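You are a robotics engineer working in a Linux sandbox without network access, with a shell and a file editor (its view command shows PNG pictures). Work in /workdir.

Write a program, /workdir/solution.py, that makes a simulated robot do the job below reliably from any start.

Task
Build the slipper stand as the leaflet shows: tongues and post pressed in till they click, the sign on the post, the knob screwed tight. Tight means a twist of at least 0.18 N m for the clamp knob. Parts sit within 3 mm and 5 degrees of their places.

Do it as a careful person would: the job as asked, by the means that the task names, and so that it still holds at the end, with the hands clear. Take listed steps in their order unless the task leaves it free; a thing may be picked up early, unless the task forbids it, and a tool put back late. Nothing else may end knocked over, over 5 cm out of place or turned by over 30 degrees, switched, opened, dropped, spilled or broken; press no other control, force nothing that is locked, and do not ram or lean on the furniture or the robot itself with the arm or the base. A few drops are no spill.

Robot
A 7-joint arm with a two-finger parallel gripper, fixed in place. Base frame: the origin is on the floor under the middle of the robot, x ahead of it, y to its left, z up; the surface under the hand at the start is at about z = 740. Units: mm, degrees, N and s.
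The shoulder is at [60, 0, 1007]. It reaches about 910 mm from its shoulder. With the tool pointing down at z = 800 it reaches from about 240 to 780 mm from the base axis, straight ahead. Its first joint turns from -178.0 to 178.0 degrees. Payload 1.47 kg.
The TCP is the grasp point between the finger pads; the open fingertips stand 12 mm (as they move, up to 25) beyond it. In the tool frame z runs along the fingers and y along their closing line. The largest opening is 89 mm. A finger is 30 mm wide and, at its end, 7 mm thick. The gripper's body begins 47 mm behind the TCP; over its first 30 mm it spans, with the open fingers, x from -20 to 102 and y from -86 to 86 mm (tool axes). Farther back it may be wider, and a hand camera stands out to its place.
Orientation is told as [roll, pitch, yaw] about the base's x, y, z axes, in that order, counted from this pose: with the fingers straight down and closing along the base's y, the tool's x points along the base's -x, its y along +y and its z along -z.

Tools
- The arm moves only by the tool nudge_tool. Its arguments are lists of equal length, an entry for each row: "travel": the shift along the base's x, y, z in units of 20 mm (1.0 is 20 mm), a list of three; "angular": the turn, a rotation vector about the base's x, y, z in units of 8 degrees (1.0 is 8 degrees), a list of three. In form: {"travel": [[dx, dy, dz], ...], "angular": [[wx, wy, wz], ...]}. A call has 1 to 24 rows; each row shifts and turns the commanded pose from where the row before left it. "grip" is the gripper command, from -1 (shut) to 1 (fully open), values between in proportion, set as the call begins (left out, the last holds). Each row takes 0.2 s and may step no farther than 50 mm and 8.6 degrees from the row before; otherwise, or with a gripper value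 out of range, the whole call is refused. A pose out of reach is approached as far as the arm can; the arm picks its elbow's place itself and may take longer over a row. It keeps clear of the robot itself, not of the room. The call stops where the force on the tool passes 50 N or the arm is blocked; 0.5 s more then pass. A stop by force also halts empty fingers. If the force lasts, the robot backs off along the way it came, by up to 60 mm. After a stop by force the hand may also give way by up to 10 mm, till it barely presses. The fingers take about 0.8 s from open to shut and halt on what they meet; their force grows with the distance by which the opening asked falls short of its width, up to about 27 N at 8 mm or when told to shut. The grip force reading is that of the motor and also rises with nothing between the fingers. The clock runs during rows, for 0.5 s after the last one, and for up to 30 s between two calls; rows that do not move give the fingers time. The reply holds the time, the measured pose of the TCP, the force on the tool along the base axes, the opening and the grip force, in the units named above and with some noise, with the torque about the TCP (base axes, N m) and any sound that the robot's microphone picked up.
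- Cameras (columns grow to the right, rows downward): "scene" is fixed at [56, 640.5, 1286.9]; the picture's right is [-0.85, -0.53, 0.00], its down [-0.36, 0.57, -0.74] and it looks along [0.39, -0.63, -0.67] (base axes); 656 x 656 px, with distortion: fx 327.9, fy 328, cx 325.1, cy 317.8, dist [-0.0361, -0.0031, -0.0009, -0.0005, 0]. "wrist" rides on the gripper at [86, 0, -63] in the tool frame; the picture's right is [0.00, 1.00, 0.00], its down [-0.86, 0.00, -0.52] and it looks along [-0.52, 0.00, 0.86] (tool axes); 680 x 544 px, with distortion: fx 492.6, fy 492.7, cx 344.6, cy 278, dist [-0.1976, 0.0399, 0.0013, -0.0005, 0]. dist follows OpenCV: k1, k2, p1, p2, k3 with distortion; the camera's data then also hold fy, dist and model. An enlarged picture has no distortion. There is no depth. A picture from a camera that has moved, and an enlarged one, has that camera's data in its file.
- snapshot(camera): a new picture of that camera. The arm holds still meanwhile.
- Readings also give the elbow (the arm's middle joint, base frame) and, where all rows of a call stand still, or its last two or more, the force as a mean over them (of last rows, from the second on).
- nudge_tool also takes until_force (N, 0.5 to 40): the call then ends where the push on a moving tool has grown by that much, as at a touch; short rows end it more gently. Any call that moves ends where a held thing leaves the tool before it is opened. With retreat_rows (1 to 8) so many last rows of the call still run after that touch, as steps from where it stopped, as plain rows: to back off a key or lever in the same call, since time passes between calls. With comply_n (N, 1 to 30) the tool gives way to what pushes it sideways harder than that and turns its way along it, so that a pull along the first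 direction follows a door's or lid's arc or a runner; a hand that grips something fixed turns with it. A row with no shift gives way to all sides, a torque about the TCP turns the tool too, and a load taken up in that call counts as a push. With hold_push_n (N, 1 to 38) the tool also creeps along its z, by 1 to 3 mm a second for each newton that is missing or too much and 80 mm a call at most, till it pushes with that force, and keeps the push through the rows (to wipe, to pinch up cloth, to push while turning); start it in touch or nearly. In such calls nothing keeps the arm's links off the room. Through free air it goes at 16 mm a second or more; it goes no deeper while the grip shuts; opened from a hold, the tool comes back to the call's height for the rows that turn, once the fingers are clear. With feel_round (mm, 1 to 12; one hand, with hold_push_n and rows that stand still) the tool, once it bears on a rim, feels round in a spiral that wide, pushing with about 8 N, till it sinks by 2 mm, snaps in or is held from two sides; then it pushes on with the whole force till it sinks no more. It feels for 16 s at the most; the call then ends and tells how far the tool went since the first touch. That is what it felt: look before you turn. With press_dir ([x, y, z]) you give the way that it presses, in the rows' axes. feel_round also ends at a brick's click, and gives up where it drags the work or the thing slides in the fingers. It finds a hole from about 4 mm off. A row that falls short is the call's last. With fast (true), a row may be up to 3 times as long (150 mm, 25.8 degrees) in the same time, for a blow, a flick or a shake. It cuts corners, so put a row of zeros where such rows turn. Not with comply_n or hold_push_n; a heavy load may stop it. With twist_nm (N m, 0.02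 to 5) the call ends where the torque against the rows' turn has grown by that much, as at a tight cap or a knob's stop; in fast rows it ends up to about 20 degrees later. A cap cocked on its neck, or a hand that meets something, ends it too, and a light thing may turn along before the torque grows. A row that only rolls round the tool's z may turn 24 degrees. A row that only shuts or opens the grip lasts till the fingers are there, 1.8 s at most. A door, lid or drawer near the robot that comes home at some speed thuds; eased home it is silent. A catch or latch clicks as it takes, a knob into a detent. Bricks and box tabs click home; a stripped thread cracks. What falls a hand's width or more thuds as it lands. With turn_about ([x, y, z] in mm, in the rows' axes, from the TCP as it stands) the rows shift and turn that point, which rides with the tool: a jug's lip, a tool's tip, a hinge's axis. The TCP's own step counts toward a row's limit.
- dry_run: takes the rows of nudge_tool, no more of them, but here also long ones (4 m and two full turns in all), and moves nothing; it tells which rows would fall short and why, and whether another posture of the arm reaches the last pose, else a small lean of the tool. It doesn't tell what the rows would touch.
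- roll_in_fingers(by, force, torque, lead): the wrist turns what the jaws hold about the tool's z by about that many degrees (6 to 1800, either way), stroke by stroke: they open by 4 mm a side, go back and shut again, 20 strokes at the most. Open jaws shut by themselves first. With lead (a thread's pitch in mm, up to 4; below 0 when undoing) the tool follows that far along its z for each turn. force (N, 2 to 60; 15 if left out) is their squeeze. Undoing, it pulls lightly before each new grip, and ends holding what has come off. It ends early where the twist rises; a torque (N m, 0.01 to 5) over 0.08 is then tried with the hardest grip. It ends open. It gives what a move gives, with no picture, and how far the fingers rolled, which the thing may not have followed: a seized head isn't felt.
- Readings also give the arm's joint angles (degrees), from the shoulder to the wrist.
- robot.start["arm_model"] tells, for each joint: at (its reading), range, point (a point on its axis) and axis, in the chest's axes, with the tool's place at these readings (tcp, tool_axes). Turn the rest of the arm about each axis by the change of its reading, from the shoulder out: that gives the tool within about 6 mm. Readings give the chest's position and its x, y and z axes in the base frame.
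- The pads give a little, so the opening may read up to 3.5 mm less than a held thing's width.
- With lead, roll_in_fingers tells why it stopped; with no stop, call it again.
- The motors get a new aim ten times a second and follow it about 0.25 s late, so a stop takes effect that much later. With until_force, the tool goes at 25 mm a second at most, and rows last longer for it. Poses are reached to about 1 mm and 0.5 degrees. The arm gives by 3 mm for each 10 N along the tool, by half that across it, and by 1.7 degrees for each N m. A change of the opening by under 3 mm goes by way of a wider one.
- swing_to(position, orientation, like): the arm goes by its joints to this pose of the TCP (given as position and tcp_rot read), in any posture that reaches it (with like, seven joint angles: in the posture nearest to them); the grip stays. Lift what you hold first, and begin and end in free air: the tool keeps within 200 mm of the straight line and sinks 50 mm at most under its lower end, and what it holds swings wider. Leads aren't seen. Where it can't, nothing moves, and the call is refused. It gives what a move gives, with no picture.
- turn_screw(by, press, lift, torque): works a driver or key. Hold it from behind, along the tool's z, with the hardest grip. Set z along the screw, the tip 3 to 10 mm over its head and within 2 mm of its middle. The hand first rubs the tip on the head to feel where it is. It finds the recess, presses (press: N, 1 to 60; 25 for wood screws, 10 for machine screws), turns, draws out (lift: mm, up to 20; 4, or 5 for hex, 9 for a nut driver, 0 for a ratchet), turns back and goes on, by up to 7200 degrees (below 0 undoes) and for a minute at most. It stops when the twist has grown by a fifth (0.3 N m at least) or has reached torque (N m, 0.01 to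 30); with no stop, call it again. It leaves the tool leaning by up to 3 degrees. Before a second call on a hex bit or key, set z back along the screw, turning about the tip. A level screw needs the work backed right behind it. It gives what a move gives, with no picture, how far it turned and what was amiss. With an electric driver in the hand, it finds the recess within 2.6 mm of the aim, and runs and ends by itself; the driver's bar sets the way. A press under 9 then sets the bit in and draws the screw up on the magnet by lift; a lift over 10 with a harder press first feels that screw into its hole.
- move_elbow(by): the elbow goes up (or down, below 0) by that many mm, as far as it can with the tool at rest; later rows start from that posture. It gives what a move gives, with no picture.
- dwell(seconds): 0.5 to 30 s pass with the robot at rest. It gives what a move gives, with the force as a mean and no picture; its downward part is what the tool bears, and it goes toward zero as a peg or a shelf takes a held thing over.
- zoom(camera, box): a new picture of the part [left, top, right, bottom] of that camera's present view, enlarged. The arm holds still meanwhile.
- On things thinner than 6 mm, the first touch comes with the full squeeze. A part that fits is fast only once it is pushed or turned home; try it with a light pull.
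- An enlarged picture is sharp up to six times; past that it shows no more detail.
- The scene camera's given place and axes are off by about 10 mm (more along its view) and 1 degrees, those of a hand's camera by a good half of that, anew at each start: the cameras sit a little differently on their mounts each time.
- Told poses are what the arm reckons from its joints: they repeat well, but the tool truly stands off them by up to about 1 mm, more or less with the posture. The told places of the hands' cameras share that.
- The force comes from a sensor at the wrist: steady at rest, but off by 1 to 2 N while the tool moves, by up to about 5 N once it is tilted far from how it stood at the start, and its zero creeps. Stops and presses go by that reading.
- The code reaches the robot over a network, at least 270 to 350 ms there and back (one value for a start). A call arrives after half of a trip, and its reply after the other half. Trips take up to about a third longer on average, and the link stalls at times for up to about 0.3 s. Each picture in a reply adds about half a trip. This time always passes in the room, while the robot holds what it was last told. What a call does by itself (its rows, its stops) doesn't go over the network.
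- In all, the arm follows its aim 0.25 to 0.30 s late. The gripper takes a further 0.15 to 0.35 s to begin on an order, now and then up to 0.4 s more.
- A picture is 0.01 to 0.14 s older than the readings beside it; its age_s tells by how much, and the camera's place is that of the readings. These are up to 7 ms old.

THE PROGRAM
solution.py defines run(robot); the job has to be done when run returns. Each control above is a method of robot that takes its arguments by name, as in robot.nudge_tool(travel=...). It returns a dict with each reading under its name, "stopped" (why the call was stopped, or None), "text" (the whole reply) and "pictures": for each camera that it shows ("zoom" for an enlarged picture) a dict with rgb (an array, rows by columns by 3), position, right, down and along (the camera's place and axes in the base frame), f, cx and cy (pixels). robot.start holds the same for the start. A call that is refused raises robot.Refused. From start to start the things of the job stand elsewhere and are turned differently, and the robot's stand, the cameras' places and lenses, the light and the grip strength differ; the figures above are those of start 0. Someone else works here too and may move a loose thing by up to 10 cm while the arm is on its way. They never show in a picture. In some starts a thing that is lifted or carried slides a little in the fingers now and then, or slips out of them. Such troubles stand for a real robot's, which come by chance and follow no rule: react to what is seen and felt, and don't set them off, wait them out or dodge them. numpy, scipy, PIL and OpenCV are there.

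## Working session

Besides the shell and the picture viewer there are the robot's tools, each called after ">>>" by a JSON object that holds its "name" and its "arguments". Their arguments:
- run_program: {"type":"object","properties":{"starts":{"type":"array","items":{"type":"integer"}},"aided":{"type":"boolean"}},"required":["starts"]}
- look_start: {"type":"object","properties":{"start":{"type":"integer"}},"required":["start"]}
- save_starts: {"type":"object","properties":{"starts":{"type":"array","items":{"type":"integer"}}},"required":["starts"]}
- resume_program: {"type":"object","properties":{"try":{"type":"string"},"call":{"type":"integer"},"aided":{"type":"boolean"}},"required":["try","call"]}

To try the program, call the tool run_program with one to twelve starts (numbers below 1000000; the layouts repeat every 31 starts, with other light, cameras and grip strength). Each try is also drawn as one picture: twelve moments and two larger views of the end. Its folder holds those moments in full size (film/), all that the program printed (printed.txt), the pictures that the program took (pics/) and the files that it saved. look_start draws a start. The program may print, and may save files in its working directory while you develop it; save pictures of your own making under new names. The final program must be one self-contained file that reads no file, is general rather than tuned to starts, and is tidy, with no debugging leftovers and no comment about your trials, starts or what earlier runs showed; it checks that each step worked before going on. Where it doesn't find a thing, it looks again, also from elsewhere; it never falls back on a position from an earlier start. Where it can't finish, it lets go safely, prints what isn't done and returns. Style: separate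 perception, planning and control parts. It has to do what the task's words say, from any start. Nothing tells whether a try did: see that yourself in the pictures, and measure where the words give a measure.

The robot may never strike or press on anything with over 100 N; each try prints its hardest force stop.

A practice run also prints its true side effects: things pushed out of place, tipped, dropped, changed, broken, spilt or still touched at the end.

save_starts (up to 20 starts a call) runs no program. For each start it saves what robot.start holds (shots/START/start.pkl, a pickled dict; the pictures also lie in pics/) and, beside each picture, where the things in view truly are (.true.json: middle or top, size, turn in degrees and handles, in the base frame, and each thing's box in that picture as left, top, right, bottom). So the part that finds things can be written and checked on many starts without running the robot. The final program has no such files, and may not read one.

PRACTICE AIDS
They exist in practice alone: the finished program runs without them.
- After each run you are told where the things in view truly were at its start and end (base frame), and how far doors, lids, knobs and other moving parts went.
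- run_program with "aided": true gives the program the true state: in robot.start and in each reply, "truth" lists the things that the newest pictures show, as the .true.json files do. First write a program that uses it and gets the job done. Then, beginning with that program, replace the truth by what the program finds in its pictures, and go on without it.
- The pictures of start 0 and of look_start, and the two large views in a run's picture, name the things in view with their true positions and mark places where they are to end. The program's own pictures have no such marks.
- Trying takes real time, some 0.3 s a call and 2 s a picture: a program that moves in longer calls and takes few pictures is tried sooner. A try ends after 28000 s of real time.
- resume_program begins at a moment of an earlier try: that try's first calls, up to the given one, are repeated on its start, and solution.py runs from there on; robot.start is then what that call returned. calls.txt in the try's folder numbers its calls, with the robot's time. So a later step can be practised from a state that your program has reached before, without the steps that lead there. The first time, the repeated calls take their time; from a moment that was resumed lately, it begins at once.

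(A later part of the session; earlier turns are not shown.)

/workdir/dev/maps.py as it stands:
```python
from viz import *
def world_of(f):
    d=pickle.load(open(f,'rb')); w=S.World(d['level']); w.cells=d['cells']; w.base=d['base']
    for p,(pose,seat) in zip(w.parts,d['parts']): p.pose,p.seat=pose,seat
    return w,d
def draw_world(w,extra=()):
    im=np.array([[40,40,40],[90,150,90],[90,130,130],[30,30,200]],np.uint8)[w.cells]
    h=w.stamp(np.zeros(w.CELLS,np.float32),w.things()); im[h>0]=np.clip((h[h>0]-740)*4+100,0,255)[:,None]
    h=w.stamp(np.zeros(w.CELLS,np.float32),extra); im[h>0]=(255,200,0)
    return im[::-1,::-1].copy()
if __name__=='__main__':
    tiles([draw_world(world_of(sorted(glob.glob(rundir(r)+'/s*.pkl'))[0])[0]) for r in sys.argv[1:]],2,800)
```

```bash
cd /workdir; cat src/50_control*; sed -n 1,330p src/60_job*
```

```text
# ======================================================================================
# Control
# ======================================================================================

class Setback(Exception):
    """A step went wrong in a way that another try may mend."""


class NoPath(Setback):
    """The planner knows no clear way to a pose."""


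class Arm:
    """The robot's controls in terms of poses, with its latest readings."""

    STILL = np.zeros((2, 6))

    def __init__(self, robot):
        self.robot, self.reading = robot, robot.start
        self.clicked = False

    @property
    def pose(self):
        turned = Rotation.from_euler('xyz', self.reading['tcp_rot'], degrees=True).as_matrix()
        return make_pose(turned @ TOOL_DOWN[:3, :3], self.reading['position'])

    @property
    def joints(self):
        return np.radians(self.reading['joint angles'])

    @property
    def opening(self):
        return float(np.clip(self.reading['gripper_width'], 0, FULL_OPENING))

    @property
    def force(self):
        return np.array(self.reading.get('mean force', self.reading['force']), float)

    @property
    def dropped(self):
        """Whether the fingers have shut on nothing."""
        return self.opening < 4.5

    def _note(self, reading):
        self.reading = reading
        noises = [line for line in reading['text'].splitlines() if line.startswith('heard')]
        self.clicked |= any('snap' in line or 'click' in line for line in noises)

    def picture(self):
        return self.robot.snapshot(camera='wrist')['pictures']['wrist']

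    @staticmethod
    def _arguments(rows):
        return {'travel': (rows[:, :3] / 20).tolist(), 'angular': (rows[:, 3:] / 8).tolist()}

    def send(self, rows, **options):
        """Runs rows of shifts and turns; tells whether they all ran."""
        for first in range(0, len(rows), 24):
            self._note(self.robot.nudge_tool(**self._arguments(rows[first:first + 24]), **options))
            if self.reading['stopped'] or 'out of reach' in self.reading['text']:
                return False
        return True

    @staticmethod
    def rows_along(poses, pace=1.0):
        """Rows that follow the poses, starting and ending gently."""
        poses = np.array(poses)
        turns = Rotation.from_matrix(poses[:, :3, :3])
        lengths = np.maximum(np.linalg.norm(np.diff(poses[:, :3, 3], axis=0), axis=1) / 42,
                             np.degrees((turns[1:] * turns[:-1].inv()).magnitude()) / 7.8)
        marks = np.r_[0, np.cumsum(lengths + 1e-6)] / pace
        speeds = np.ones(int(marks[-1]) + 2)
        speeds[[0, -1]] = 0.5
        times = np.r_[0, np.cumsum(speeds)] / speeds.sum() * marks[-1] * (1 - 1e-9)
        places = np.column_stack([np.interp(times, marks, poses[:, k, 3]) for k in range(3)])
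        turns = Slerp(marks, turns)(times)
        return np.hstack([np.diff(places, axis=0), (turns[1:] * turns[:-1].inv()).as_rotvec(degrees=True)])

    def follow(self, poses, pace=1.0, **options):
        """Goes along the poses, and gives an arm that lags some more time."""
        arrived = self.send(np.vstack([self.rows_along(poses, pace), self.STILL]), **options)
        if arrived and 'hold_push_n' not in options and gap(self.pose, poses[-1])[0] > 3.5:
            return self.send(np.tile(self.STILL, (3, 1)))
        return arrived

    def straight(self, goal, pace=1.0, **options):
        return self.follow([self.pose, goal], pace, **options)

    def push(self, depth, force, aside=(0, 0), step=2.0):
        """Goes slowly down, and aside as it starts, until the force has grown; tells whether it met something."""
        count = max(1, int(np.ceil(depth / step)))
        rows = np.tile([0, 0, -depth / count, 0, 0, 0], (count, 1))
        rows[0, :2] = aside
        return not self.send(rows, until_force=force)

    def feel_round(self, radius, force):
        """Feels for a hole under the held part, and pushes the part down into it."""
        self.send(np.zeros((4, 6)), hold_push_n=force, feel_round=radius, press_dir=[0, 0, -1])

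    def step(self, shift_by, count=2):
        return self.send(np.vstack([np.tile(np.r_[shift_by, 0, 0, 0] / count, (count, 1)), self.STILL]))

    def open_to(self, opening):
        self.send(self.STILL[:1], grip=float(np.clip(2 * opening / FULL_OPENING - 1, -1, 1)))

    def shut(self):
        self.open_to(0)

    def roll(self, angle, torque, pitch):
        """Screws what is between the jaws; tells whether the twist rose to that torque, and the angle rolled."""
        self._note(self.robot.roll_in_fingers(by=angle, force=15, torque=torque, lead=pitch))
        return 'torque asked' in (self.reading['stopped'] or ''), abs(self.reading['fingers rolled'])

    def swing(self, goal, joints):
        """Goes to goal in the posture nearest to joints; tells whether it got there, or None if refused."""
        angles = Rotation.from_matrix((goal @ TOOL_DOWN)[:3, :3]).as_euler('xyz', degrees=True)
        try:
            self._note(self.robot.swing_to(position=goal[:3, 3].tolist(), orientation=angles.tolist(),
                                           like=np.degrees(joints).tolist()))
        except self.robot.Refused:
            return None
        return not self.reading['stopped']
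# ======================================================================================
# The job
# ======================================================================================

class Mover:
    """Takes the hand, with what it holds, along clear paths, and takes pictures."""

    def __init__(self, robot):
        self.robot = robot
        self.arm, self.camera = Arm(robot), Camera()
        self.world = World(level=740.0)
        self.planner = Planner(Kinematics(robot.start), self.world)
        self.held, self.in_hand = None, None

    def load(self):
        """The held part as things in the base frame."""
        return [(self.held.shape, self.arm.pose @ self.in_hand)] if self.held else []

    def skin(self):
        carried = [transform(self.in_hand, self.held.shape.skin)] if self.held else []
        return np.vstack([hand_skin(self.arm.opening), *carried])

    def posture(self):
        """The arm's joints, as the planner's model has them for the present pose."""
        joints = self.planner.kinematics.adapt(self.arm.pose, self.arm.joints)
        return self.arm.joints if joints is None else joints

    def check_hold(self):
        if self.held and self.arm.dropped:
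            part, self.held = self.held, None
            part.lose(self.arm.pose @ self.in_hand)
            self.arm.open_to(RELEASE)
            raise Setback(f'the {part.shape.name} slipped out of the fingers')

    def check_move(self, arrived):
        self.check_hold()
        if not arrived:
            raise Setback(f"the arm fell short: {self.arm.reading['stopped'] or 'out of reach'}")

    def swing_through(self, postures):
        """Goes from one posture to the next by the joints, in legs so short that the arm keeps to the plan."""
        arm, kinematics = self.arm, self.planner.kinematics
        for start, end in itertools.pairwise(postures):
            legs = int(np.ceil(np.degrees(np.abs(end - start).max()) / 60))
            for before, after in itertools.pairwise(np.linspace(start, end, legs + 1)):
                poses = kinematics.forward(np.linspace(before, after, 12))[0]
                arrived = arm.swing(poses[-1], after)
                self.check_move(arm.follow([arm.pose, *poses[1:]]) if arrived is None else arrived)

    def travel(self, goal, like=None, opening=None):
        """Takes the tool to goal along a clear path.

        like is a posture to keep to there; empty fingers go to opening as soon as they are clear.
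        """
        arm = self.arm
        path = self.planner.path(arm.pose, self.posture(), goal, self.skin() if opening is None else hand_skin(opening), like)
        if path is None:
            raise NoPath('there is no clear path')
        self.swing_through(path[0])
        if opening is not None and abs(arm.opening - opening) > 3:
            arm.open_to(opening)
        self.swing_through(path[1])

    def look(self):
        picture = self.arm.picture()
        self.check_hold()
        return View(self.camera, picture, self.arm.pose, self.arm.opening)

    def look_from(self, poses):
        """Views past the held part from those of the tool poses that can be reached."""
        views = []
        for pose in poses:
            if pose is not None:
                with contextlib.suppress(NoPath):
                    self.travel(pose)
                    views.append(self.look().mask_load(self.load()))
        return views

    def look_round(self, target, distance, sides):
        """Views of a point from several sides, each given by its yaw from the robot's line and its slants."""
        return self.look_from(self.planner.outlook(target, distance, self.posture(), self.skin(), slants,
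                                                   [bearing(target) + yaw + play for play in (-20, 0, 20)])
                              for yaw, slants in sides)


class Scout(Mover):
    """Keeps the picture of the world true: finds the kit, and finds again what has moved or fallen."""

    def survey_poses(self):
        """High outlooks that cover the table within reach, beginning on the hand's side."""
        side = 1 if self.arm.pose[1, 3] > 0 else -1
        round_trip = [(450, 34), (630, 30), (630, 0), (630, -30), (450, -34), (450, 0)]
        return [turn('z', side * azimuth) @ shift(radius, 0, self.world.level + 385) @ turn('z', 180) @ turn('y', 36) @ TOOL_DOWN
                for radius, azimuth in round_trip]

    def first_survey(self):
        """Pictures of the table before anything is known of it: the hand stays up high."""
        shots = []
        for goal in self.survey_poses():
            self.swing_through([self.arm.joints, self.planner.kinematics.solve(goal, self.arm.joints)])
            shots.append((self.arm.picture(), self.arm.pose, self.arm.opening))
        self.camera.learn_colours([shot[0] for shot in shots])
        return [View(self.camera, *shot) for shot in shots]

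    def get_bearings(self):
        """Finds the base, calibrates the camera on it, and then finds the parts."""
        world = self.world
        views = self.first_survey()
        self.locate_base(views)
        self.find_parts(views)
        views += self.look_round(world.base[:3, 3], 270, [(100, (0, 12, 24)), (260, (0, 12, 24)), (180, (26,)), (180, (-14,))])
        pose, good_views = calibrate(self.camera, world.base, views)
        if good_views < 4:
            self.camera.mount = np.eye(4)
            raise Setback('the views of the base do not agree')
        world.base, world.level = pose, pose[2, 3] - BASE.size[2]
        self.find_parts(views)

    def locate_base(self, views):
        pose = find_base(views, self.world.level)
        if pose is None:
            raise Setback('the base is not to be seen')
        self.world.base = fit_pose(BASE, pose, views, ON_TABLE, reach=12.0).pose

    def find_parts(self, views):
        """Finds the parts as they are laid out, and maps the rest of the table afresh."""
        world = self.world
        backdrops = [Backdrop(view, [(BASE, world.base)]) for view in views]
        for shape in (LONG, SHORT, POST, SIGN, KNOB):
            poses = iter(detect(backdrops, shape, world.level))
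            for part in world.loose(shape):
                part.pose = next(poses, None)
                for backdrop in backdrops if part.pose is not None else ():
                    backdrop.add(shape, part.pose)
        world.cells[:] = world.UNSEEN
        world.map_table(views)
        world.note_clutter()

    def backdrops(self, views, but):
        return [Backdrop(view, self.world.things(but=[but])) for view in views]

    def survey(self):
        """Looks the whole table over again."""
        world = self.world
        views = self.look_from(self.survey_poses())
        if not views:
            raise Setback('there is no way to an outlook')
        if fit_pose(BASE, world.base, views, ON_TABLE, world.things(but=[BASE]), reach=1.5).agreement < 0.6:
            self.locate_base(views)
        world.map_table(views)
        return views

    def take_stock(self):
        """Finds the parts that are lost, and then those that turn out to have left their places."""
        world, views = self.world, self.survey()
        lying = [part for part in world.parts if part.pose is not None]
        for part in [part for part in world.parts if world.pose_of(part) is None]:
            self.search(part, views)
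        for part in lying:
            match = paint_match(self.backdrops(views, part), part.shape, part.pose)
            if match is not None and match < 0.65:
                part.lose(part.pose)
                self.search(part, views)

    def likely_places(self, part, views):
        """Where a lost part may be: at a seat close to its last pose, where the views hint at it, or under that pose."""
        shape, world = part.shape, self.world
        last = [] if part.last_pose is None else [part.last_pose]
        seats = [world.base @ seat for seat in world.free_seats(shape)
                 if any(gap(world.base @ seat, pose, shape.middle)[0] < 80 for pose in last)]
        hinted = distinct(shape, Search(shape, self.backdrops(views, part), world).candidates(), 80)[:2]
        poses = (hinted + seats if shape in PLUGS else seats + hinted) + [laid_flat(shape, pose, world.level) for pose in last]
        return [transform(pose, shape.middle) for pose in distinct(shape, poses, 80)]

    def search(self, part, views):
        """Looks for a lost part where it is likely to be, and then for more hints from closer by."""
        if any(self.inspect(part, place) for place in self.likely_places(part, views)) or part.vain_searches > 1:
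            return
        places = [transform(turn('z', azimuth), (radius, 0, self.world.level))
                  for radius, side in ((380, 1), (580, -1), (780, 1)) for azimuth in range(-44 * side, 45 * side, 22 * side)]
        views = self.look_from(self.planner.outlook(place, 340, self.posture(), self.skin()) for place in places)
        self.world.map_table(views)
        part.vain_searches += not any(self.inspect(part, place) for place in self.likely_places(part, views))

    def identify(self, part, views):
        """The pose at which views from several sides show a lost part, however it lies, or None."""
        shape, world, backdrops = part.shape, self.world, self.backdrops(views, part)
        seats = world.free_seats(shape)[::len(shape.alike)]
        hints = [world.base @ seat @ shift(z=height) for seat in seats for height in (0, 8, 16, 33)]
        hints += detect(backdrops, shape, world.level)[:1] + ([] if part.last_pose is None else [part.last_pose])
        pose = Search(shape, backdrops, world).best_pose(hints)
        if pose is not None and shape is SIGN and not word_upright(backdrops, pose):
            return pose @ shift(z=SIGN.size[2]) @ INVERTED
        return pose

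    def inspect(self, part, place, final=False):
        """Looks at a place from all round, and tells whether the part was found; it is looked at again if off to the side."""
        shape, world = part.shape, self.world
        views = self.look_round(place, 320, [(yaw, (31, 20, 12)) for yaw in (60, 180, 300)] + [(180, (0, -12))])
        if len(views) < 3:
            views += self.look_round(place, 320, [(yaw, (0, -12, 12)) for yaw in (120, 240)])
        pose = self.identify(part, views) if len(views) > 1 else None
        if pose is None:
            return False
        if not final and np.linalg.norm((transform(pose, shape.middle) - place)[:2]) > 90:
            return self.inspect(part, transform(pose, shape.middle), final=True)
        part.pose = pose
        if shape not in PLUGS and world.seat_at(shape, pose, 3 if shape is SIGN else 9, 5 if shape is SIGN else 20) is not None:
            part.pose, part.seat = None, inverse(world.base) @ pose
        world.map_table(views)
        return True

    def sight(self, part, view):
        """Refines the pose of a loose part from close by, and makes sure that it is still there."""
        shape, (backdrop,) = part.shape, self.backdrops([view], part)
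        fit = fit_pose(shape, part.pose, [view], ON_TABLE, backdrop.things, reach=7.0)
        match, share = overlap(backdrop, shape, part.pose)
        if fit.agreement > 0.5 and overlap(backdrop, shape, fit.pose)[0] > max(0.65, match - 0.05):
            part.pose = fit.pose
        elif match < 0.75 and share > 0.1:
            part.lose(part.pose)
            raise Setback(f'the {shape.name} is no longer where it was')
        self.world.map_table([view])

    def feel_out(self, view):
        """Measures how the held part sits in the fingers; tells whether the view showed that."""
        shape, tool, best = self.held.shape, view.tool, (0.45, None)
        pads = transform(tool, (0, 0, 15))
        for reach, swing in ((4.0, 0), (12.0, 0), (8.0, 10), (8.0, -10), (8.0, 20), (8.0, -20)):
            guess = twist(np.r_[0, 0, 0, np.radians(swing) * tool[:3, 1]], pads) @ tool @ self.in_hand
            fit = fit_pose(shape, guess, [view], IN_HAND, reach=reach, axes=tool[:3, :3], about=pads)
            best = max(best, (fit.agreement - 0.1 * bool(swing), fit.pose), key=lambda entry: entry[0])
            if best[0] > 0.75:
                break
        if best[1] is None:
            return False
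        self.in_hand = inverse(tool) @ best[1]
        slope = Rotation.align_vectors([-Z], [self.in_hand[:3, 2]])[0]
        if shape is KNOB and np.degrees(slope.magnitude()) < 4:
            self.in_hand[:3, :3] = slope.as_matrix() @ self.in_hand[:3, :3]
        return True

    def check_base(self, view, reach):
        """Refines the base's pose from a view past the held part."""
        others = self.world.things(but=[BASE]) + self.load()
        fit = fit_pose(BASE, self.world.base, [view], (2, 2, 0.5, 0.05, 0.05, 0.5), others, reach)
        if fit.agreement < 0.5:
            raise Setback('the base is no longer where it was')
        self.world.base = fit.pose

    def check_seat(self, part, views, reach, freedom=(0.7, 0.7, 0.5, 1, 1, 1.5)):
        """Refines how a mounted part sits on the base."""
        world = self.world
        pose = world.pose_of(part)
        fit = fit_pose(part.shape, pose, views, freedom, world.things(but=[part]) + self.load(), reach, about=pose[:3, 3])
        if fit.agreement < 0.5:
            if part.shape not in PLUGS:
                part.lose(pose)
            raise Setback(f'the {part.shape.name} is not where it should be')
        part.seat = inverse(world.base) @ fit.pose


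class Handler(Scout):
    """Picks parts up and lays them down, till one is held in a grip fit for mounting."""

    def grasp(self, part, grip):
        """Shuts the fingers on a part; tells the force that the hand felt before that."""
        arm = self.arm
        out = way_out(grip.on(part.pose))
        self.travel(shift(*45 * out) @ grip.on(part.pose), grip.joints, grip.opening)
        self.sight(part, self.look())
        goal = grip.on(part.pose)
        self.check_move(arm.straight(shift(*30 * out) @ goal, 0.6))
        free = arm.force
        if not arm.straight(goal, 0.12, until_force=5):
            self.give_up(part, grip, 'the fingers met something on their way to')
        arm.shut()
        if abs(arm.opening - grip.width) > 4:
            self.give_up(part, grip, 'the fingers missed')
        self.held, self.in_hand = part, inverse(grip.pose)
        return free

    def give_up(self, part, grip, why):
        """Backs out of a grip that has failed, and keeps from trying it again."""
        goal, self.held = grip.on(part.pose), None
        self.arm.open_to(grip.opening)
        self.arm.step(45 * way_out(goal), count=4)
        self.planner.shunned.append(goal)
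        part.lose(part.pose)
        raise Setback(f'{why} the {part.shape.name}')

    def pick(self, part, grip):
        arm = self.arm
        self.grasp(part, grip)
        lifted = arm.straight(shift(z=30) @ arm.pose, 0.15, until_force=12)
        self.check_hold()
        if not lifted:
            self.give_up(part, grip, 'something holds down')
        part.pose = None

    def clearance(self, skin):
        return transform(self.arm.pose, skin)[:, 2].min() - self.world.level

    def put_down(self, spot, joints):
        """Lowers the held part onto the table at spot and lets it go."""
        arm, part = self.arm, self.held
        self.travel(shift(z=35) @ spot @ inverse(self.in_hand), joints)
        view = self.look()
        doubt = 2.5 if self.feel_out(view) else 30.0
        self.world.map_table([view], self.load())
        arm.push(self.clearance(self.skin()) + doubt, 3.0, step=4.0)
        self.check_hold()
        if self.clearance(self.skin()) > 4 + doubt:
            raise Setback(f'something is in the way under the {part.shape.name}')
        lacking = -self.clearance(hand_skin(arm.opening + RELEASE))
        if lacking > 1:
            arm.step(lacking * UP)
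        pose = arm.pose @ self.in_hand
        arm.open_to(arm.opening + RELEASE)
        self.held, part.pose = None, laid_flat(part.shape, pose, self.world.level)
        arm.straight(shift(*45 * way_out(arm.pose)) @ arm.pose, 0.6)
        if doubt > 10 or gap(pose, part.pose)[1] > 12:
            part.lose(pose)
            self.inspect(part, transform(pose, part.shape.middle))

    def set_aside(self):
        """Frees the hand by laying the held part on bare table."""
        place = self.planner.drop_off(self.held, self.in_hand, self.arm.opening, self.posture())
        if place is None:
            raise Setback(f'there is no room to put the {self.held.shape.name} down')
```

```bash
cd /workdir; sed -n 330,640p src/60_job*
```

```text
            raise Setback(f'there is no room to put the {self.held.shape.name} down')
        self.put_down(*place)

    def make(self, move):
        self.pick(move.part, move.grip)
        if move.spot is not None:
            self.put_down(move.spot, move.joints)

    def work_loose(self, stroke):
        """Strokes a part out of a tight place with the shut fingertips, and finds it again."""
        arm, part = self.arm, stroke.part
        self.planner.shunned.append(stroke.start)
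        self.travel(shift(z=35) @ stroke.start, stroke.joints, opening=0)
        if arm.push(35 + 5 * stroke.pressing, 2.5):
            arm.step(-1.6 * UP)
        arm.straight(shift(*stroke.way) @ arm.pose, 0.12, until_force=8)
        arm.straight(shift(z=35) @ arm.pose, 0.3, until_force=12)
        part.lose(shift(*stroke.way) @ part.pose)
        self.inspect(part, transform(part.last_pose, part.shape.middle))

    def take(self, shape):
        """Gets a part of this shape into a grip fit for mounting, by way of free spots if need be."""
        planner = self.planner
        for _ in range(10):
            parts = [part for part in self.world.loose(shape) if part.pose is not None]
            if not parts:
                raise Setback(f'no {shape.name} is to be seen')
            for plan, act in ((planner.taking, self.make), (planner.clearing, self.make), (planner.stroke, self.work_loose)):
                if moves := list(filter(None, (plan(part, self.posture()) for part in parts))):
                    act(min(moves, key=lambda move: move.cost))
                    break
            else:
                parts[0].lose(parts[0].pose)
                raise Setback(f'there is no way to take the {shape.name}')
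            if self.held:
                return
        raise Setback(f'the {shape.name} does not come to lie well')

    def lay_out(self):
        """Moves early those parts that the growing stand would put out of reach."""
        for part in self.world.parts:
            world, double = self.world.just_before(part)
            later = Planner(self.planner.kinematics, world)
            if part.pose is not None and later.taking(double, self.posture()) is None:
                finals, obstacles = later.final_grips(part.shape), later.obstacles([double], 8.0)
                move = self.planner.relay(part, self.posture(), finals, obstacles, berth=110)
                if move:
                    self.make(move)


class Fitter(Handler):
    """Mounts the parts on the stand."""

    def tool_for(self, seat, height=0.0):
        """The tool's pose when the held part is that high over seat."""
        return self.world.base @ seat @ shift(z=height) @ inverse(self.in_hand)

    def height_over(self, seat):
        return self.arm.pose[2, 3] - self.tool_for(seat)[2, 3]

    def is_over(self, seat, height, distance, angle):
        return np.less(gap(self.arm.pose @ self.in_hand, self.world.base @ seat @ shift(z=height)), (distance, angle)).all()

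    def take_aim(self, reach):
        """One look that measures both the held part and what it is to go on."""
        view = self.look()
        if not self.feel_out(view):
            raise Setback(f'the {self.held.shape.name} is not where it should be in the fingers')
        self.check_base(view, reach)
        return view

    def approach(self):
        """Brings the held part high over the best free seat, and tells which that is."""
        shape = self.held.shape
        seat, joints, cost = self.planner.best_seat(shape, self.in_hand, self.arm.opening, self.posture())
        if not np.isfinite(cost):
            raise Setback(f'the place of the {shape.name} is out of reach')
        self.travel(self.tool_for(seat, APPROACH[shape]), joints)
        self.take_aim(6.0)
        return seat

    def line_up(self, seat, height):
        """Brings the held part over its seat, as nearly as the arm can place it."""
        arm = self.arm
        if not self.planner.obstacles(sideways=0.0).hand_clear(self.tool_for(seat)[None], hand_skin(arm.opening))[0]:
            raise Setback(f'the {self.held.shape.name} has slid too far in the fingers')
        for _ in range(3):
            if not arm.straight(self.tool_for(seat, height), 0.5, until_force=8):
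                arm.step(10 * UP)
            self.check_hold()
            if self.is_over(seat, height, 2.5, 1.0):
                return

    def hover(self, seat, height):
        """Holds the part over its seat, and corrects that till a picture bears it out."""
        for _ in range(4):
            self.line_up(seat, height)
            self.take_aim(2.5)
            if self.is_over(seat, height, 3.0, 1.5):
                return
        raise Setback(f'the {self.held.shape.name} does not come over its place')

    def press(self, seat, force, steer=True):
        """Pushes the held part down to its seat, or till that force is met."""
        error = (self.world.base @ seat - self.arm.pose @ self.in_hand)[:3, 3]
        self.arm.push(max(-error[2], 0) + 0.3 * force, force, error[:2] * steer)
        self.check_hold()

    def feel_round(self, radius, force):
        self.arm.feel_round(radius, force)
        self.check_hold()

    def draw_out(self, seat, height):
        self.arm.straight(shift(z=height - self.height_over(seat)) @ self.arm.pose, 0.1, until_force=8)
        self.check_hold()

    def let_go(self, seat):
        part = self.held
        self.arm.open_to(self.arm.opening + RELEASE)
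        self.held, part.pose, part.seat = None, None, seat
        postures = [self.planner.kinematics.adapt(self.arm.pose @ shift(z=-back), self.posture()) for back in (0, 25, 55)]
        self.swing_through([posture for posture in postures if posture is not None])

    def push_home(self, seat, free):
        """Presses on a part that is in its socket; tells whether it clicks, or else stands a light pull."""
        arm = self.arm
        self.press(seat, 13.0, steer=False)
        if arm.clicked:
            return True
        arm.step((3 + 0.3 * (arm.force - free)[2]) * UP)
        self.check_hold()
        fast = (free - arm.force)[2] > 2.5 and self.height_over(seat) < 7
        if fast:
            arm.step(-3 * UP)
        return fast

    def plug(self):
        """Presses the held tongue or post into its socket till it clicks."""
        arm, seat, height = self.arm, self.approach(), TENON + 6
        for _ in range(5):
            self.hover(seat, height)
            free, arm.clicked = arm.force, False
            self.press(seat @ shift(y=1.0), 6.0)
            if not arm.clicked and self.height_over(seat) > TENON - 3.5:
                self.feel_round(3, 10)
            if arm.clicked or (self.height_over(seat) < TENON - 3.5 and self.push_home(seat, free)):
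                return self.let_go(seat)
            self.draw_out(seat, height)
        raise Setback(f'the {self.held.shape.name} does not click in')

    def plug_standing(self, part, seat):
        """Presses home a tongue or post that has fallen into its socket; if it won't click, keeps it in hand."""
        ranked = self.planner.rank_grips(part, mounting_grips(part.shape), self.posture())
        if not ranked:
            raise Setback(f'there is no way to take the {part.shape.name}')
        free = self.grasp(part, ranked[0][1])
        seat, part.pose, self.arm.clicked = seat @ ranked[0][1].onset, None, False
        if self.push_home(seat, free):
            return self.let_go(seat)
        self.draw_out(seat, APPROACH[part.shape])

    def hang_sign(self):
        """Lowers the held sign over the stud till it sits on the post's shoulder."""
        arm, (post,) = self.arm, self.world.mounted(POST)
        on_post = inverse(post.seat) @ self.approach()
        beside = min((arm.pose @ shift(-25, side) for side in (45, -45)), key=lambda pose: np.hypot(*pose[:2, 3]))
        if arm.straight(beside, 0.5):
            self.check_seat(post, [self.take_aim(3.0)], 5.0)
        self.check_hold()
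        seat = post.seat @ on_post
        for _ in range(4):
            self.hover(seat, 56)
            self.press(seat, 5.0)
            if self.height_over(seat) > 25:
                self.feel_round(4, 8)
            if 2.5 < self.height_over(seat) < 30:
                self.press(seat, 10.0, steer=False)
            if self.height_over(seat) < 2.5:
                return self.let_go(seat)
            self.draw_out(seat, 56)
        raise Setback('the sign does not go down on the post')

    def start_knob(self):
        """Sets the held knob on the stud and turns it into the first of the thread."""
        arm, seat = self.arm, self.approach()
        for _ in range(5):
            self.hover(seat, 24)
            self.press(seat, 4.0)
            if self.height_over(seat) > THREAD_LENGTH + 2.5:
                self.feel_round(3, 6)
            if self.height_over(seat) < THREAD_LENGTH + 2.5:
                break
            self.draw_out(seat, 24)
        else:
            raise Setback('the knob does not go on the stud')
        axis = (arm.pose @ self.in_hand)[:3, 3]
        angles = np.radians(np.linspace(0, np.clip(150 - np.degrees(arm.joints[6]), 5, 90), 10))
        arm.follow([twist(np.r_[0, 0, 0, -angle * UP], axis) @ arm.pose for angle in angles], hold_push_n=3, twist_nm=0.1)
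        self.check_hold()
        knob, pose = self.held, arm.pose @ self.in_hand
        arm.open_to(arm.opening + RELEASE)
        self.held, knob.seat = None, inverse(self.world.base) @ laid_flat(KNOB, pose, pose[2, 3])

    def reach_knob(self, knob):
        """Brings the open fingers round the head of the mounted knob."""
        arm = self.arm
        goals = [grip.on(self.world.pose_of(knob)) for grip in mounting_grips(KNOB)]
        goal = min(goals, key=lambda pose: gap(pose, arm.pose)[1])
        if gap(goal, arm.pose)[0] > 12:
            joints, costs = self.planner.postures(goals, self.planner.obstacles(but=[knob]), PALM_SKIN, self.posture(), leaving=[45 * UP])
            grip = mounting_grips(KNOB)[costs.argmin()]
            self.travel(shift(z=45) @ goals[costs.argmin()], joints[costs.argmin()], KNOB.size[0] + RELEASE)
            self.check_seat(knob, [self.look()], 5.0)
            goal = grip.on(self.world.pose_of(knob))
        if not arm.straight(goal, 0.12, until_force=6):
            raise Setback('the fingers met something on their way to the knob')

    def tighten(self):
        """Screws the knob down till the twist has risen twice running to what counts as tight."""
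        arm, (knob,), (post,) = self.arm, self.world.mounted(KNOB), self.world.mounted(POST)
        self.reach_knob(knob)
        home = post.seat @ KNOB_ON_POST
        for _ in range(7):
            tight, rolled = arm.roll(720, TIGHT, THREAD_PITCH)
            knob.seat[2, 3] = max(home[2, 3], knob.seat[2, 3] - rolled / 360 * THREAD_PITCH)
            if tight and rolled < 20:
                return arm.straight(shift(z=55) @ arm.pose, 0.6)
        raise Setback('the knob does not come tight')

    def mount(self, shape):
        world, to_do = self.world, len(self.world.loose(shape))
        for part in world.loose(shape) if shape in PLUGS and not self.held else ():
            seat = None if part.pose is None else world.seat_at(shape, part.pose, TENON - 2, 15)
            if seat is not None and not self.held:
                self.plug_standing(part, seat)
        if len(world.loose(shape)) == to_do:
            if not self.held:
                self.take(shape)
            {SIGN: self.hang_sign, KNOB: self.start_knob}.get(shape, self.plug)()


class Builder(Fitter):
    """Takes the leaflet's steps in order; after a setback it finds out how things stand and goes on from there."""

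    def __init__(self, robot):
        super().__init__(robot)
        self.done = set()

    def steps_left(self):
        """The steps still to take, each as its name and its action."""
        steps = [('finding the kit', self.get_bearings), ('laying out the parts', self.lay_out)]
        steps = [step for step in steps if step[0] not in self.done]
        steps += [(f'mounting the {part.shape.name}', functools.partial(self.mount, part.shape))
                  for part in self.world.parts if part.seat is None]
        return steps + [step for step in [('tightening the knob', self.tighten)] if step[0] not in self.done]

    def back_off(self):
        self.arm.straight(shift(z=60) @ self.arm.pose, 0.3, until_force=15)
        self.check_hold()

    def recover(self):
        """Backs off, frees the hand and finds out how things stand."""
        self.back_off()
        if self.held:
            self.survey()
            self.set_aside()
        if self.camera.calibrated:
            self.take_stock()

    def withdraw(self):
        """Puts down what is still held and takes the hand well clear."""
        for _ in range(3):
            try:
                if self.held:
                    self.set_aside()
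                return self.travel(max(self.survey_poses()[::4], key=lambda pose: gap(pose, self.world.base)[0]))
            except Setback:
                with contextlib.suppress(Setback):
                    self.back_off()

    def build(self):
        setbacks, unsettled = collections.Counter(), False
        while (steps := self.steps_left()) and setbacks[len(steps)] < 10:
            name, action = steps[0]
            try:
                if unsettled:
                    self.recover()
                else:
                    action()
                    self.done.add(name)
                unsettled = False
            except Setback as setback:
                print(f'setback while {name}: {setback}')
                setbacks[len(steps)] += 1
                unsettled = True
        if self.camera.calibrated:
            self.withdraw()
        print('not done: ' + ', '.join(name for name, _ in steps) if steps else 'the stand is built')


def run(robot):
    Builder(robot).build()
```

```bash
cd /workdir; sed -n 276,332p src/40_planning*; cat dev/t_st.py; cat dev/hooks.py; cat dev/r1.py; cat dev/drops2.py; cat dev/quiet.py
```

```text
    def __init__(self, kinematics, world):
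        self.kinematics, self.world = kinematics, world
        self.shunned = []

    def obstacles(self, but=(), sideways=2.0, above=0.2, slack=0.0):
        return Obstacles(self.world, but, sideways, above, slack)

    def failures(self, tool):
        """How often a pose of the tool like this one has come to nothing."""
        return sum(np.less(gap(tool, failed), (12, 12)).all() for failed in self.shunned)

    def postures(self, poses, obstacles, skin, near=None, leaving=(), back=0.0):
        """Joints and cost for each tool pose; the cost is infinite where the pose is barred.

        The tool must be able to leave it by each of the shifts in leaving, and backwards by back.
        """
        poses = np.array(poses)
        joints, cost = np.zeros((len(poses), 7)), np.full(len(poses), np.inf)
        clear = np.flatnonzero(obstacles.hand_clear(poses, skin))
        if len(clear):
            options, costs = self.kinematics.solutions(poses[clear], near)
            row, column = np.nonzero(np.isfinite(costs))
            if len(row):
                at, held = poses[clear[row]], options[row, column]
                costs[row, column] += np.where(obstacles.arm_clear(at, self.kinematics.forward(held)[1]), 0, np.inf)
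                for away in [shift(*way) @ at for way in leaving] + [at @ shift(z=-back)] * bool(back):
                    there, reached = self.kinematics.converge(away, held, 12, ease=False)
                    worsening = np.maximum(self.kinematics.strain(there) - self.kinematics.strain(held), 0)
                    costs[row, column] += np.where(reached, worsening / 3, np.inf)
            joints[clear], cost[clear] = options[np.arange(len(clear)), costs.argmin(1)], costs.min(1)
        return joints, cost

    def best_seat(self, shape, in_hand, opening, near=None):
        """The free seat that suits the arm best for a part held like this: seat, joints and cost."""
        seats = self.world.free_seats(shape)
        poses = [self.world.base @ seat @ inverse(in_hand) for seat in seats]
        skin = hand_skin(opening, opening + RELEASE)
        joints, costs = self.postures(poses, self.obstacles(), skin, near, leaving=[APPROACH[shape] * UP], back=30)
        return seats[costs.argmin()], joints[costs.argmin()], costs.min()

    def final_grips(self, shape):
        """The mounting grips with which a seat can be reached."""
        grips = mounting_grips(shape)
        if shape in PLUGS:
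            for grip in grips:
                grip.cost += self.best_seat(shape, inverse(grip.pose), grip.width)[2]
        return [grip for grip in grips if np.isfinite(grip.cost)]

    def _clear_grips(self, part, grips, obstacles):
        """The grips for which the hand has room, cheapest first, each opened as wide as there is room for."""
        for grip in sorted(grips, key=lambda grip: grip.cost):
            tool = grip.on(part.pose)
            way = np.array([shift(*(back * way_out(tool))) @ tool for back in (0, 20, 45)])
            for play, penalty in ((26, 0.0), (16, 0.4), (9, 1.2)) if tool[2, 2] < -0.3 else ():
                if obstacles.hand_clear(way, hand_skin(grip.width, grip.width + play)).all():
                    grip.opening = grip.width + play
                    yield grip.cost + penalty + 3 * self.failures(tool), grip
from maps import *
def state(run,n):
    w,d=world_of(f'{rundir(run)}/s{n:03d}.pkl'); w.clutter=d['clutter']; pl=S.Planner(S.Kinematics(d['start']),w); return w,d,pl,np.radians(d['reading']['joint angles'])
def hmap(w):
    im=draw_world(w); h=w.heights()[::-1,::-1]; return np.hstack([im[:,100:760],np.dstack([np.clip((h-740)+40,0,255).astype(np.uint8)]*3)[:,100:760]])
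import pickle, time as _time, functools
np.set_printoptions(suppress=True, precision=2, linewidth=200)
_B = {}
def _brief(o):
    keep = [l for l in o['text'].split('\n') if not l.startswith(('chest', 'elbow', 'joints allow', 'force' if 'mean force' in o else '$', 'grasp_force' if o['gripper_width'] > 60 else '$', '$' if _B.get('knob') else 'moment'))]
    return ' '.join(keep).replace('mean force','mf').replace('grasp_force','g').replace('position: ', '').replace('tcp_rot: ', '').replace('gripper_width', 'w').replace('joint angles', 'q').replace('; the commanded pose now lies on the row\'s line, as far along as the tool got','').replace('the force on the tool changed by as much as was asked','touch')
class _Spy:
    def __init__(s, r): s._r = r; s.start = r.start; s.Refused = r.Refused; s.n = 0
    def __getattr__(s, name):
        def call(**kw):
            try: o = getattr(s._r, name)(**kw)
            except s.Refused as e: print('   REFUSED', name, kw if name == 'swing_to' else '', e); raise
            s.n += 1
            opts = {k: v for k, v in kw.items() if k not in ('travel', 'angular', 'camera', 'position', 'orientation', 'like')}
            if name == 'snapshot':
                b = _B.get('b'); print(f'   #{s.n} snap'); _B.setdefault('truths', []).append(o.get('truth'))
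                if b: pickle.dump(dict(pic=o['pictures']['wrist'], pos=b.arm.reading['position'], rot=b.arm.reading['tcp_rot'], w=b.arm.reading['gripper_width'], mount=b.camera.mount, tint=b.camera.table_tint,
                    base=b.world.base, level=b.world.level, things=[(sh.name, p) for sh, p in b.world.things()], parts=[(p.pose, p.seat) for p in b.world.parts], held=b.held and b.held.shape.name, in_hand=b.in_hand, truth=o.get('truth')), open(f'v{s.n:03d}.pkl', 'wb'))
            else:
                print(f'   #{s.n} {name[:5]}{len(kw.get("travel", ()))}', opts or '', _brief(o), 'STOPPED' if o['stopped'] else '')
            return o
        return call
_fit_pose = fit_pose
def _trace(cls, name, show=None):
    f = getattr(cls, name)
    @functools.wraps(f)
    def g(self, *a, **k):
        t = _time.process_time(); r = f(self, *a, **k)
        print(f'  {name} {_time.process_time()-t:.1f}s', show(self, r, *a) if show else '')
        return r
    setattr(cls, name, g)
def _p(M): return None if M is None else np.r_[M[:3, 3], Rotation.from_matrix(M[:3, :3]).as_rotvec(degrees=True)].round(2)
def _parts(b, *a): return [(p.shape.name, None if p.pose is None else (transform(p.pose, p.shape.middle).round(1).tolist(), p.pose[2, :3].round().tolist())) for p in b.world.parts if p.seat is None]
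_trace(Builder, 'find_parts', _parts)
_trace(Builder, 'get_bearings', lambda b, r: (_p(b.camera.mount), _p(b.world.base)))
_trace(Builder, 'inspect', lambda b, r, part, place: (part.shape.name, place.round(), r, _p(b.world.pose_of(part)), None if b.world.pose_of(part) is None else transform(b.world.pose_of(part), part.shape.middle).round(1)))
_trace(Builder, 'survey', lambda b, r: [p.shape.name for p in b.world.parts if p is not b.held and b.world.pose_of(p) is None])
_trace(Planner, 'clearing', lambda s, r, *a: r and r.part.shape.name)
_trace(Planner, 'taking', lambda s, r, *a: r and (_p(r.grip.pose), r.grip.opening, round(r.cost, 2), _p(r.spot)))
def fit_pose(shape, guess, views, freedom, others=(), reach=5.0, axes=np.eye(3), about=None):
    import sys
    r = _fit_pose(shape, guess, views, freedom, others, reach, axes, about); who = sys._getframe(1).f_code.co_name
    if who not in ('detect', '<listcomp>', 'calibrate', 'best_pose'):
        print(f'  fit {who} {shape.name} d', _p(inverse(guess) @ r.pose), f'seen {r.seen:.2f} agree {r.agreement:.2f}')
    return r
_init = Builder.__init__
def _new_init(self, robot):
    _init(self, _Spy(robot)); _B['b'] = self; self.first = robot.start
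Builder.__init__ = _new_init

def save_state(b):
    pickle.dump(dict(mount=b.camera.mount, tint=b.camera.table_tint, cells=b.world.cells, clutter=b.world.clutter, base=b.world.base, level=b.world.level,
        parts=[(p.pose, p.seat) for p in b.world.parts], held=b.held and b.world.parts.index(b.held), in_hand=b.in_hand,
        start={k: v for k, v in b.first.items() if k != 'pictures'}, reading={k: v for k, v in b.arm.reading.items() if k != 'pictures'}), open(f's{b.robot.n:03d}.pkl', 'wb'))
def load_state(robot, path):
    d = pickle.load(open(path, 'rb')); now = robot.start; robot.start = d['start']
    b = Builder(robot); b.arm.reading = now if 'position' in now else d['reading']
    b.camera.mount, b.camera.table_tint, b.world.cells, b.world.base, b.world.level = d['mount'], d['tint'], d['cells'], d['base'], d['level']
    for p, (pose, seat) in zip(b.world.parts, d['parts']): p.pose, p.seat = pose, seat
    b.world.clutter = d.get('clutter', b.world.blocked())
    b.held = None if d['held'] is None else b.world.parts[d['held']]; b.in_hand = d['in_hand']; b.done = {'finding the kit', 'laying out the parts'}; b.robot.n = int(path[-7:-4])
    return b
def _saving(name):
    f = getattr(Builder, name)
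    def g(self, *a, **k):
        print('==', name, getattr(a[0], 'name', '') if a else '', 'at call', self.robot.n); save_state(self)
        return f(self, *a, **k)
    setattr(Builder, name, g)
for _n in ('mount', 'plug', 'hang_sign', 'start_knob', 'tighten', 'recover'): _saving(_n)

_NAMES = {'long tongue': 'long tongue', 'short tongue': 'short tongue', 'post': 'stand post', 'sign': 'sign', 'knob': 'knob'}
_inspect = Builder.inspect
def _checked_inspect(self, part, place, **k):
    _B['truths'] = []; r = _inspect(self, part, place, **k); pose = self.world.pose_of(part)
    at = place if pose is None else transform(pose, part.shape.middle)
    T = [t for tr in _B['truths'] if tr for t in (tr['things'] if isinstance(tr, dict) else tr) if _NAMES[part.shape.name] in t['name']]
    t = min(T, key=lambda t: np.linalg.norm(np.array(t['centre']) - at), default=None)
    print('  INSPECT', self.robot.n, part.shape.name, r, 'at', at.round(), 'true', t and (t['centre'], t.get('tilt'), round(float(np.linalg.norm(np.array(t['centre']) - at)), 1)),
          'tilt', None if pose is None else round(float(np.degrees(np.arccos(np.clip(pose[2, 2], -1, 1))))), 'up', None if pose is None else pose[2, :3].round(2))
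    return r
Builder.inspect = _checked_inspect
def run(robot):
    b = load_state(robot, '/workdir/runs/021_start168/s647.pkl')
    b.plug()
_approach = Builder.approach
_trace(Planner, 'stroke', lambda s, r, *a: r and ('NOTE stroke', r.part.shape.name, 'drag' if r.pressing else 'push', r.way.round(), round(float(np.degrees(np.arccos(-r.start[2, 2])))), round(r.cost, 1)))
def _dropping_approach(self):
    if 'rng' not in _B: _B['rng'] = np.random.default_rng(int(self.first['pictures']['wrist']['rgb'].sum()) if 'pictures' in self.first else 0); _B['left'] = {SHORT: 1, SIGN: 2, KNOB: 1}
    r, arm, shape = _B['rng'], self.arm, self.held.shape
    if _B['left'].get(shape):
        _B['left'][shape] -= 1
        for _ in range(20):
            x, y = (r.uniform(-130, 130), r.uniform(-95, 95)) if shape is KNOB else (r.uniform(-90, 90), r.uniform(-70, 70))
            place = self.world.base @ shift(x, y, 265) @ turn('z', r.uniform(0, 360))
            if shape is SHORT: place = place @ turn('x', r.uniform(-80, 80)) @ shift(z=-20)
            try: self.travel(place @ inverse(self.in_hand))
            except NoPath: continue
            print('  DROP', self.robot.n, shape.name, transform(inverse(self.world.base) @ arm.pose @ self.in_hand, shape.middle).round())
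            arm.open_to(arm.opening + 14); arm.send(np.zeros((6, 6))); arm.shut(); self.check_hold()
    return _approach(self)
Builder.approach = _dropping_approach
import builtins
_log = open('log.txt', 'w'); _setbacks = []
def print(*a, **k):
    builtins.print(*a, file=_log, flush=True)
    if a and isinstance(a[0], str):
        if a[0].startswith('setback'): _setbacks.append(a[0])
        if a[0].startswith(('not done', 'the stand')): builtins.print(a[0][:50], '; slips', sum('slipped' in s for s in _setbacks), 'other', sum('slipped' not in s for s in _setbacks))
```

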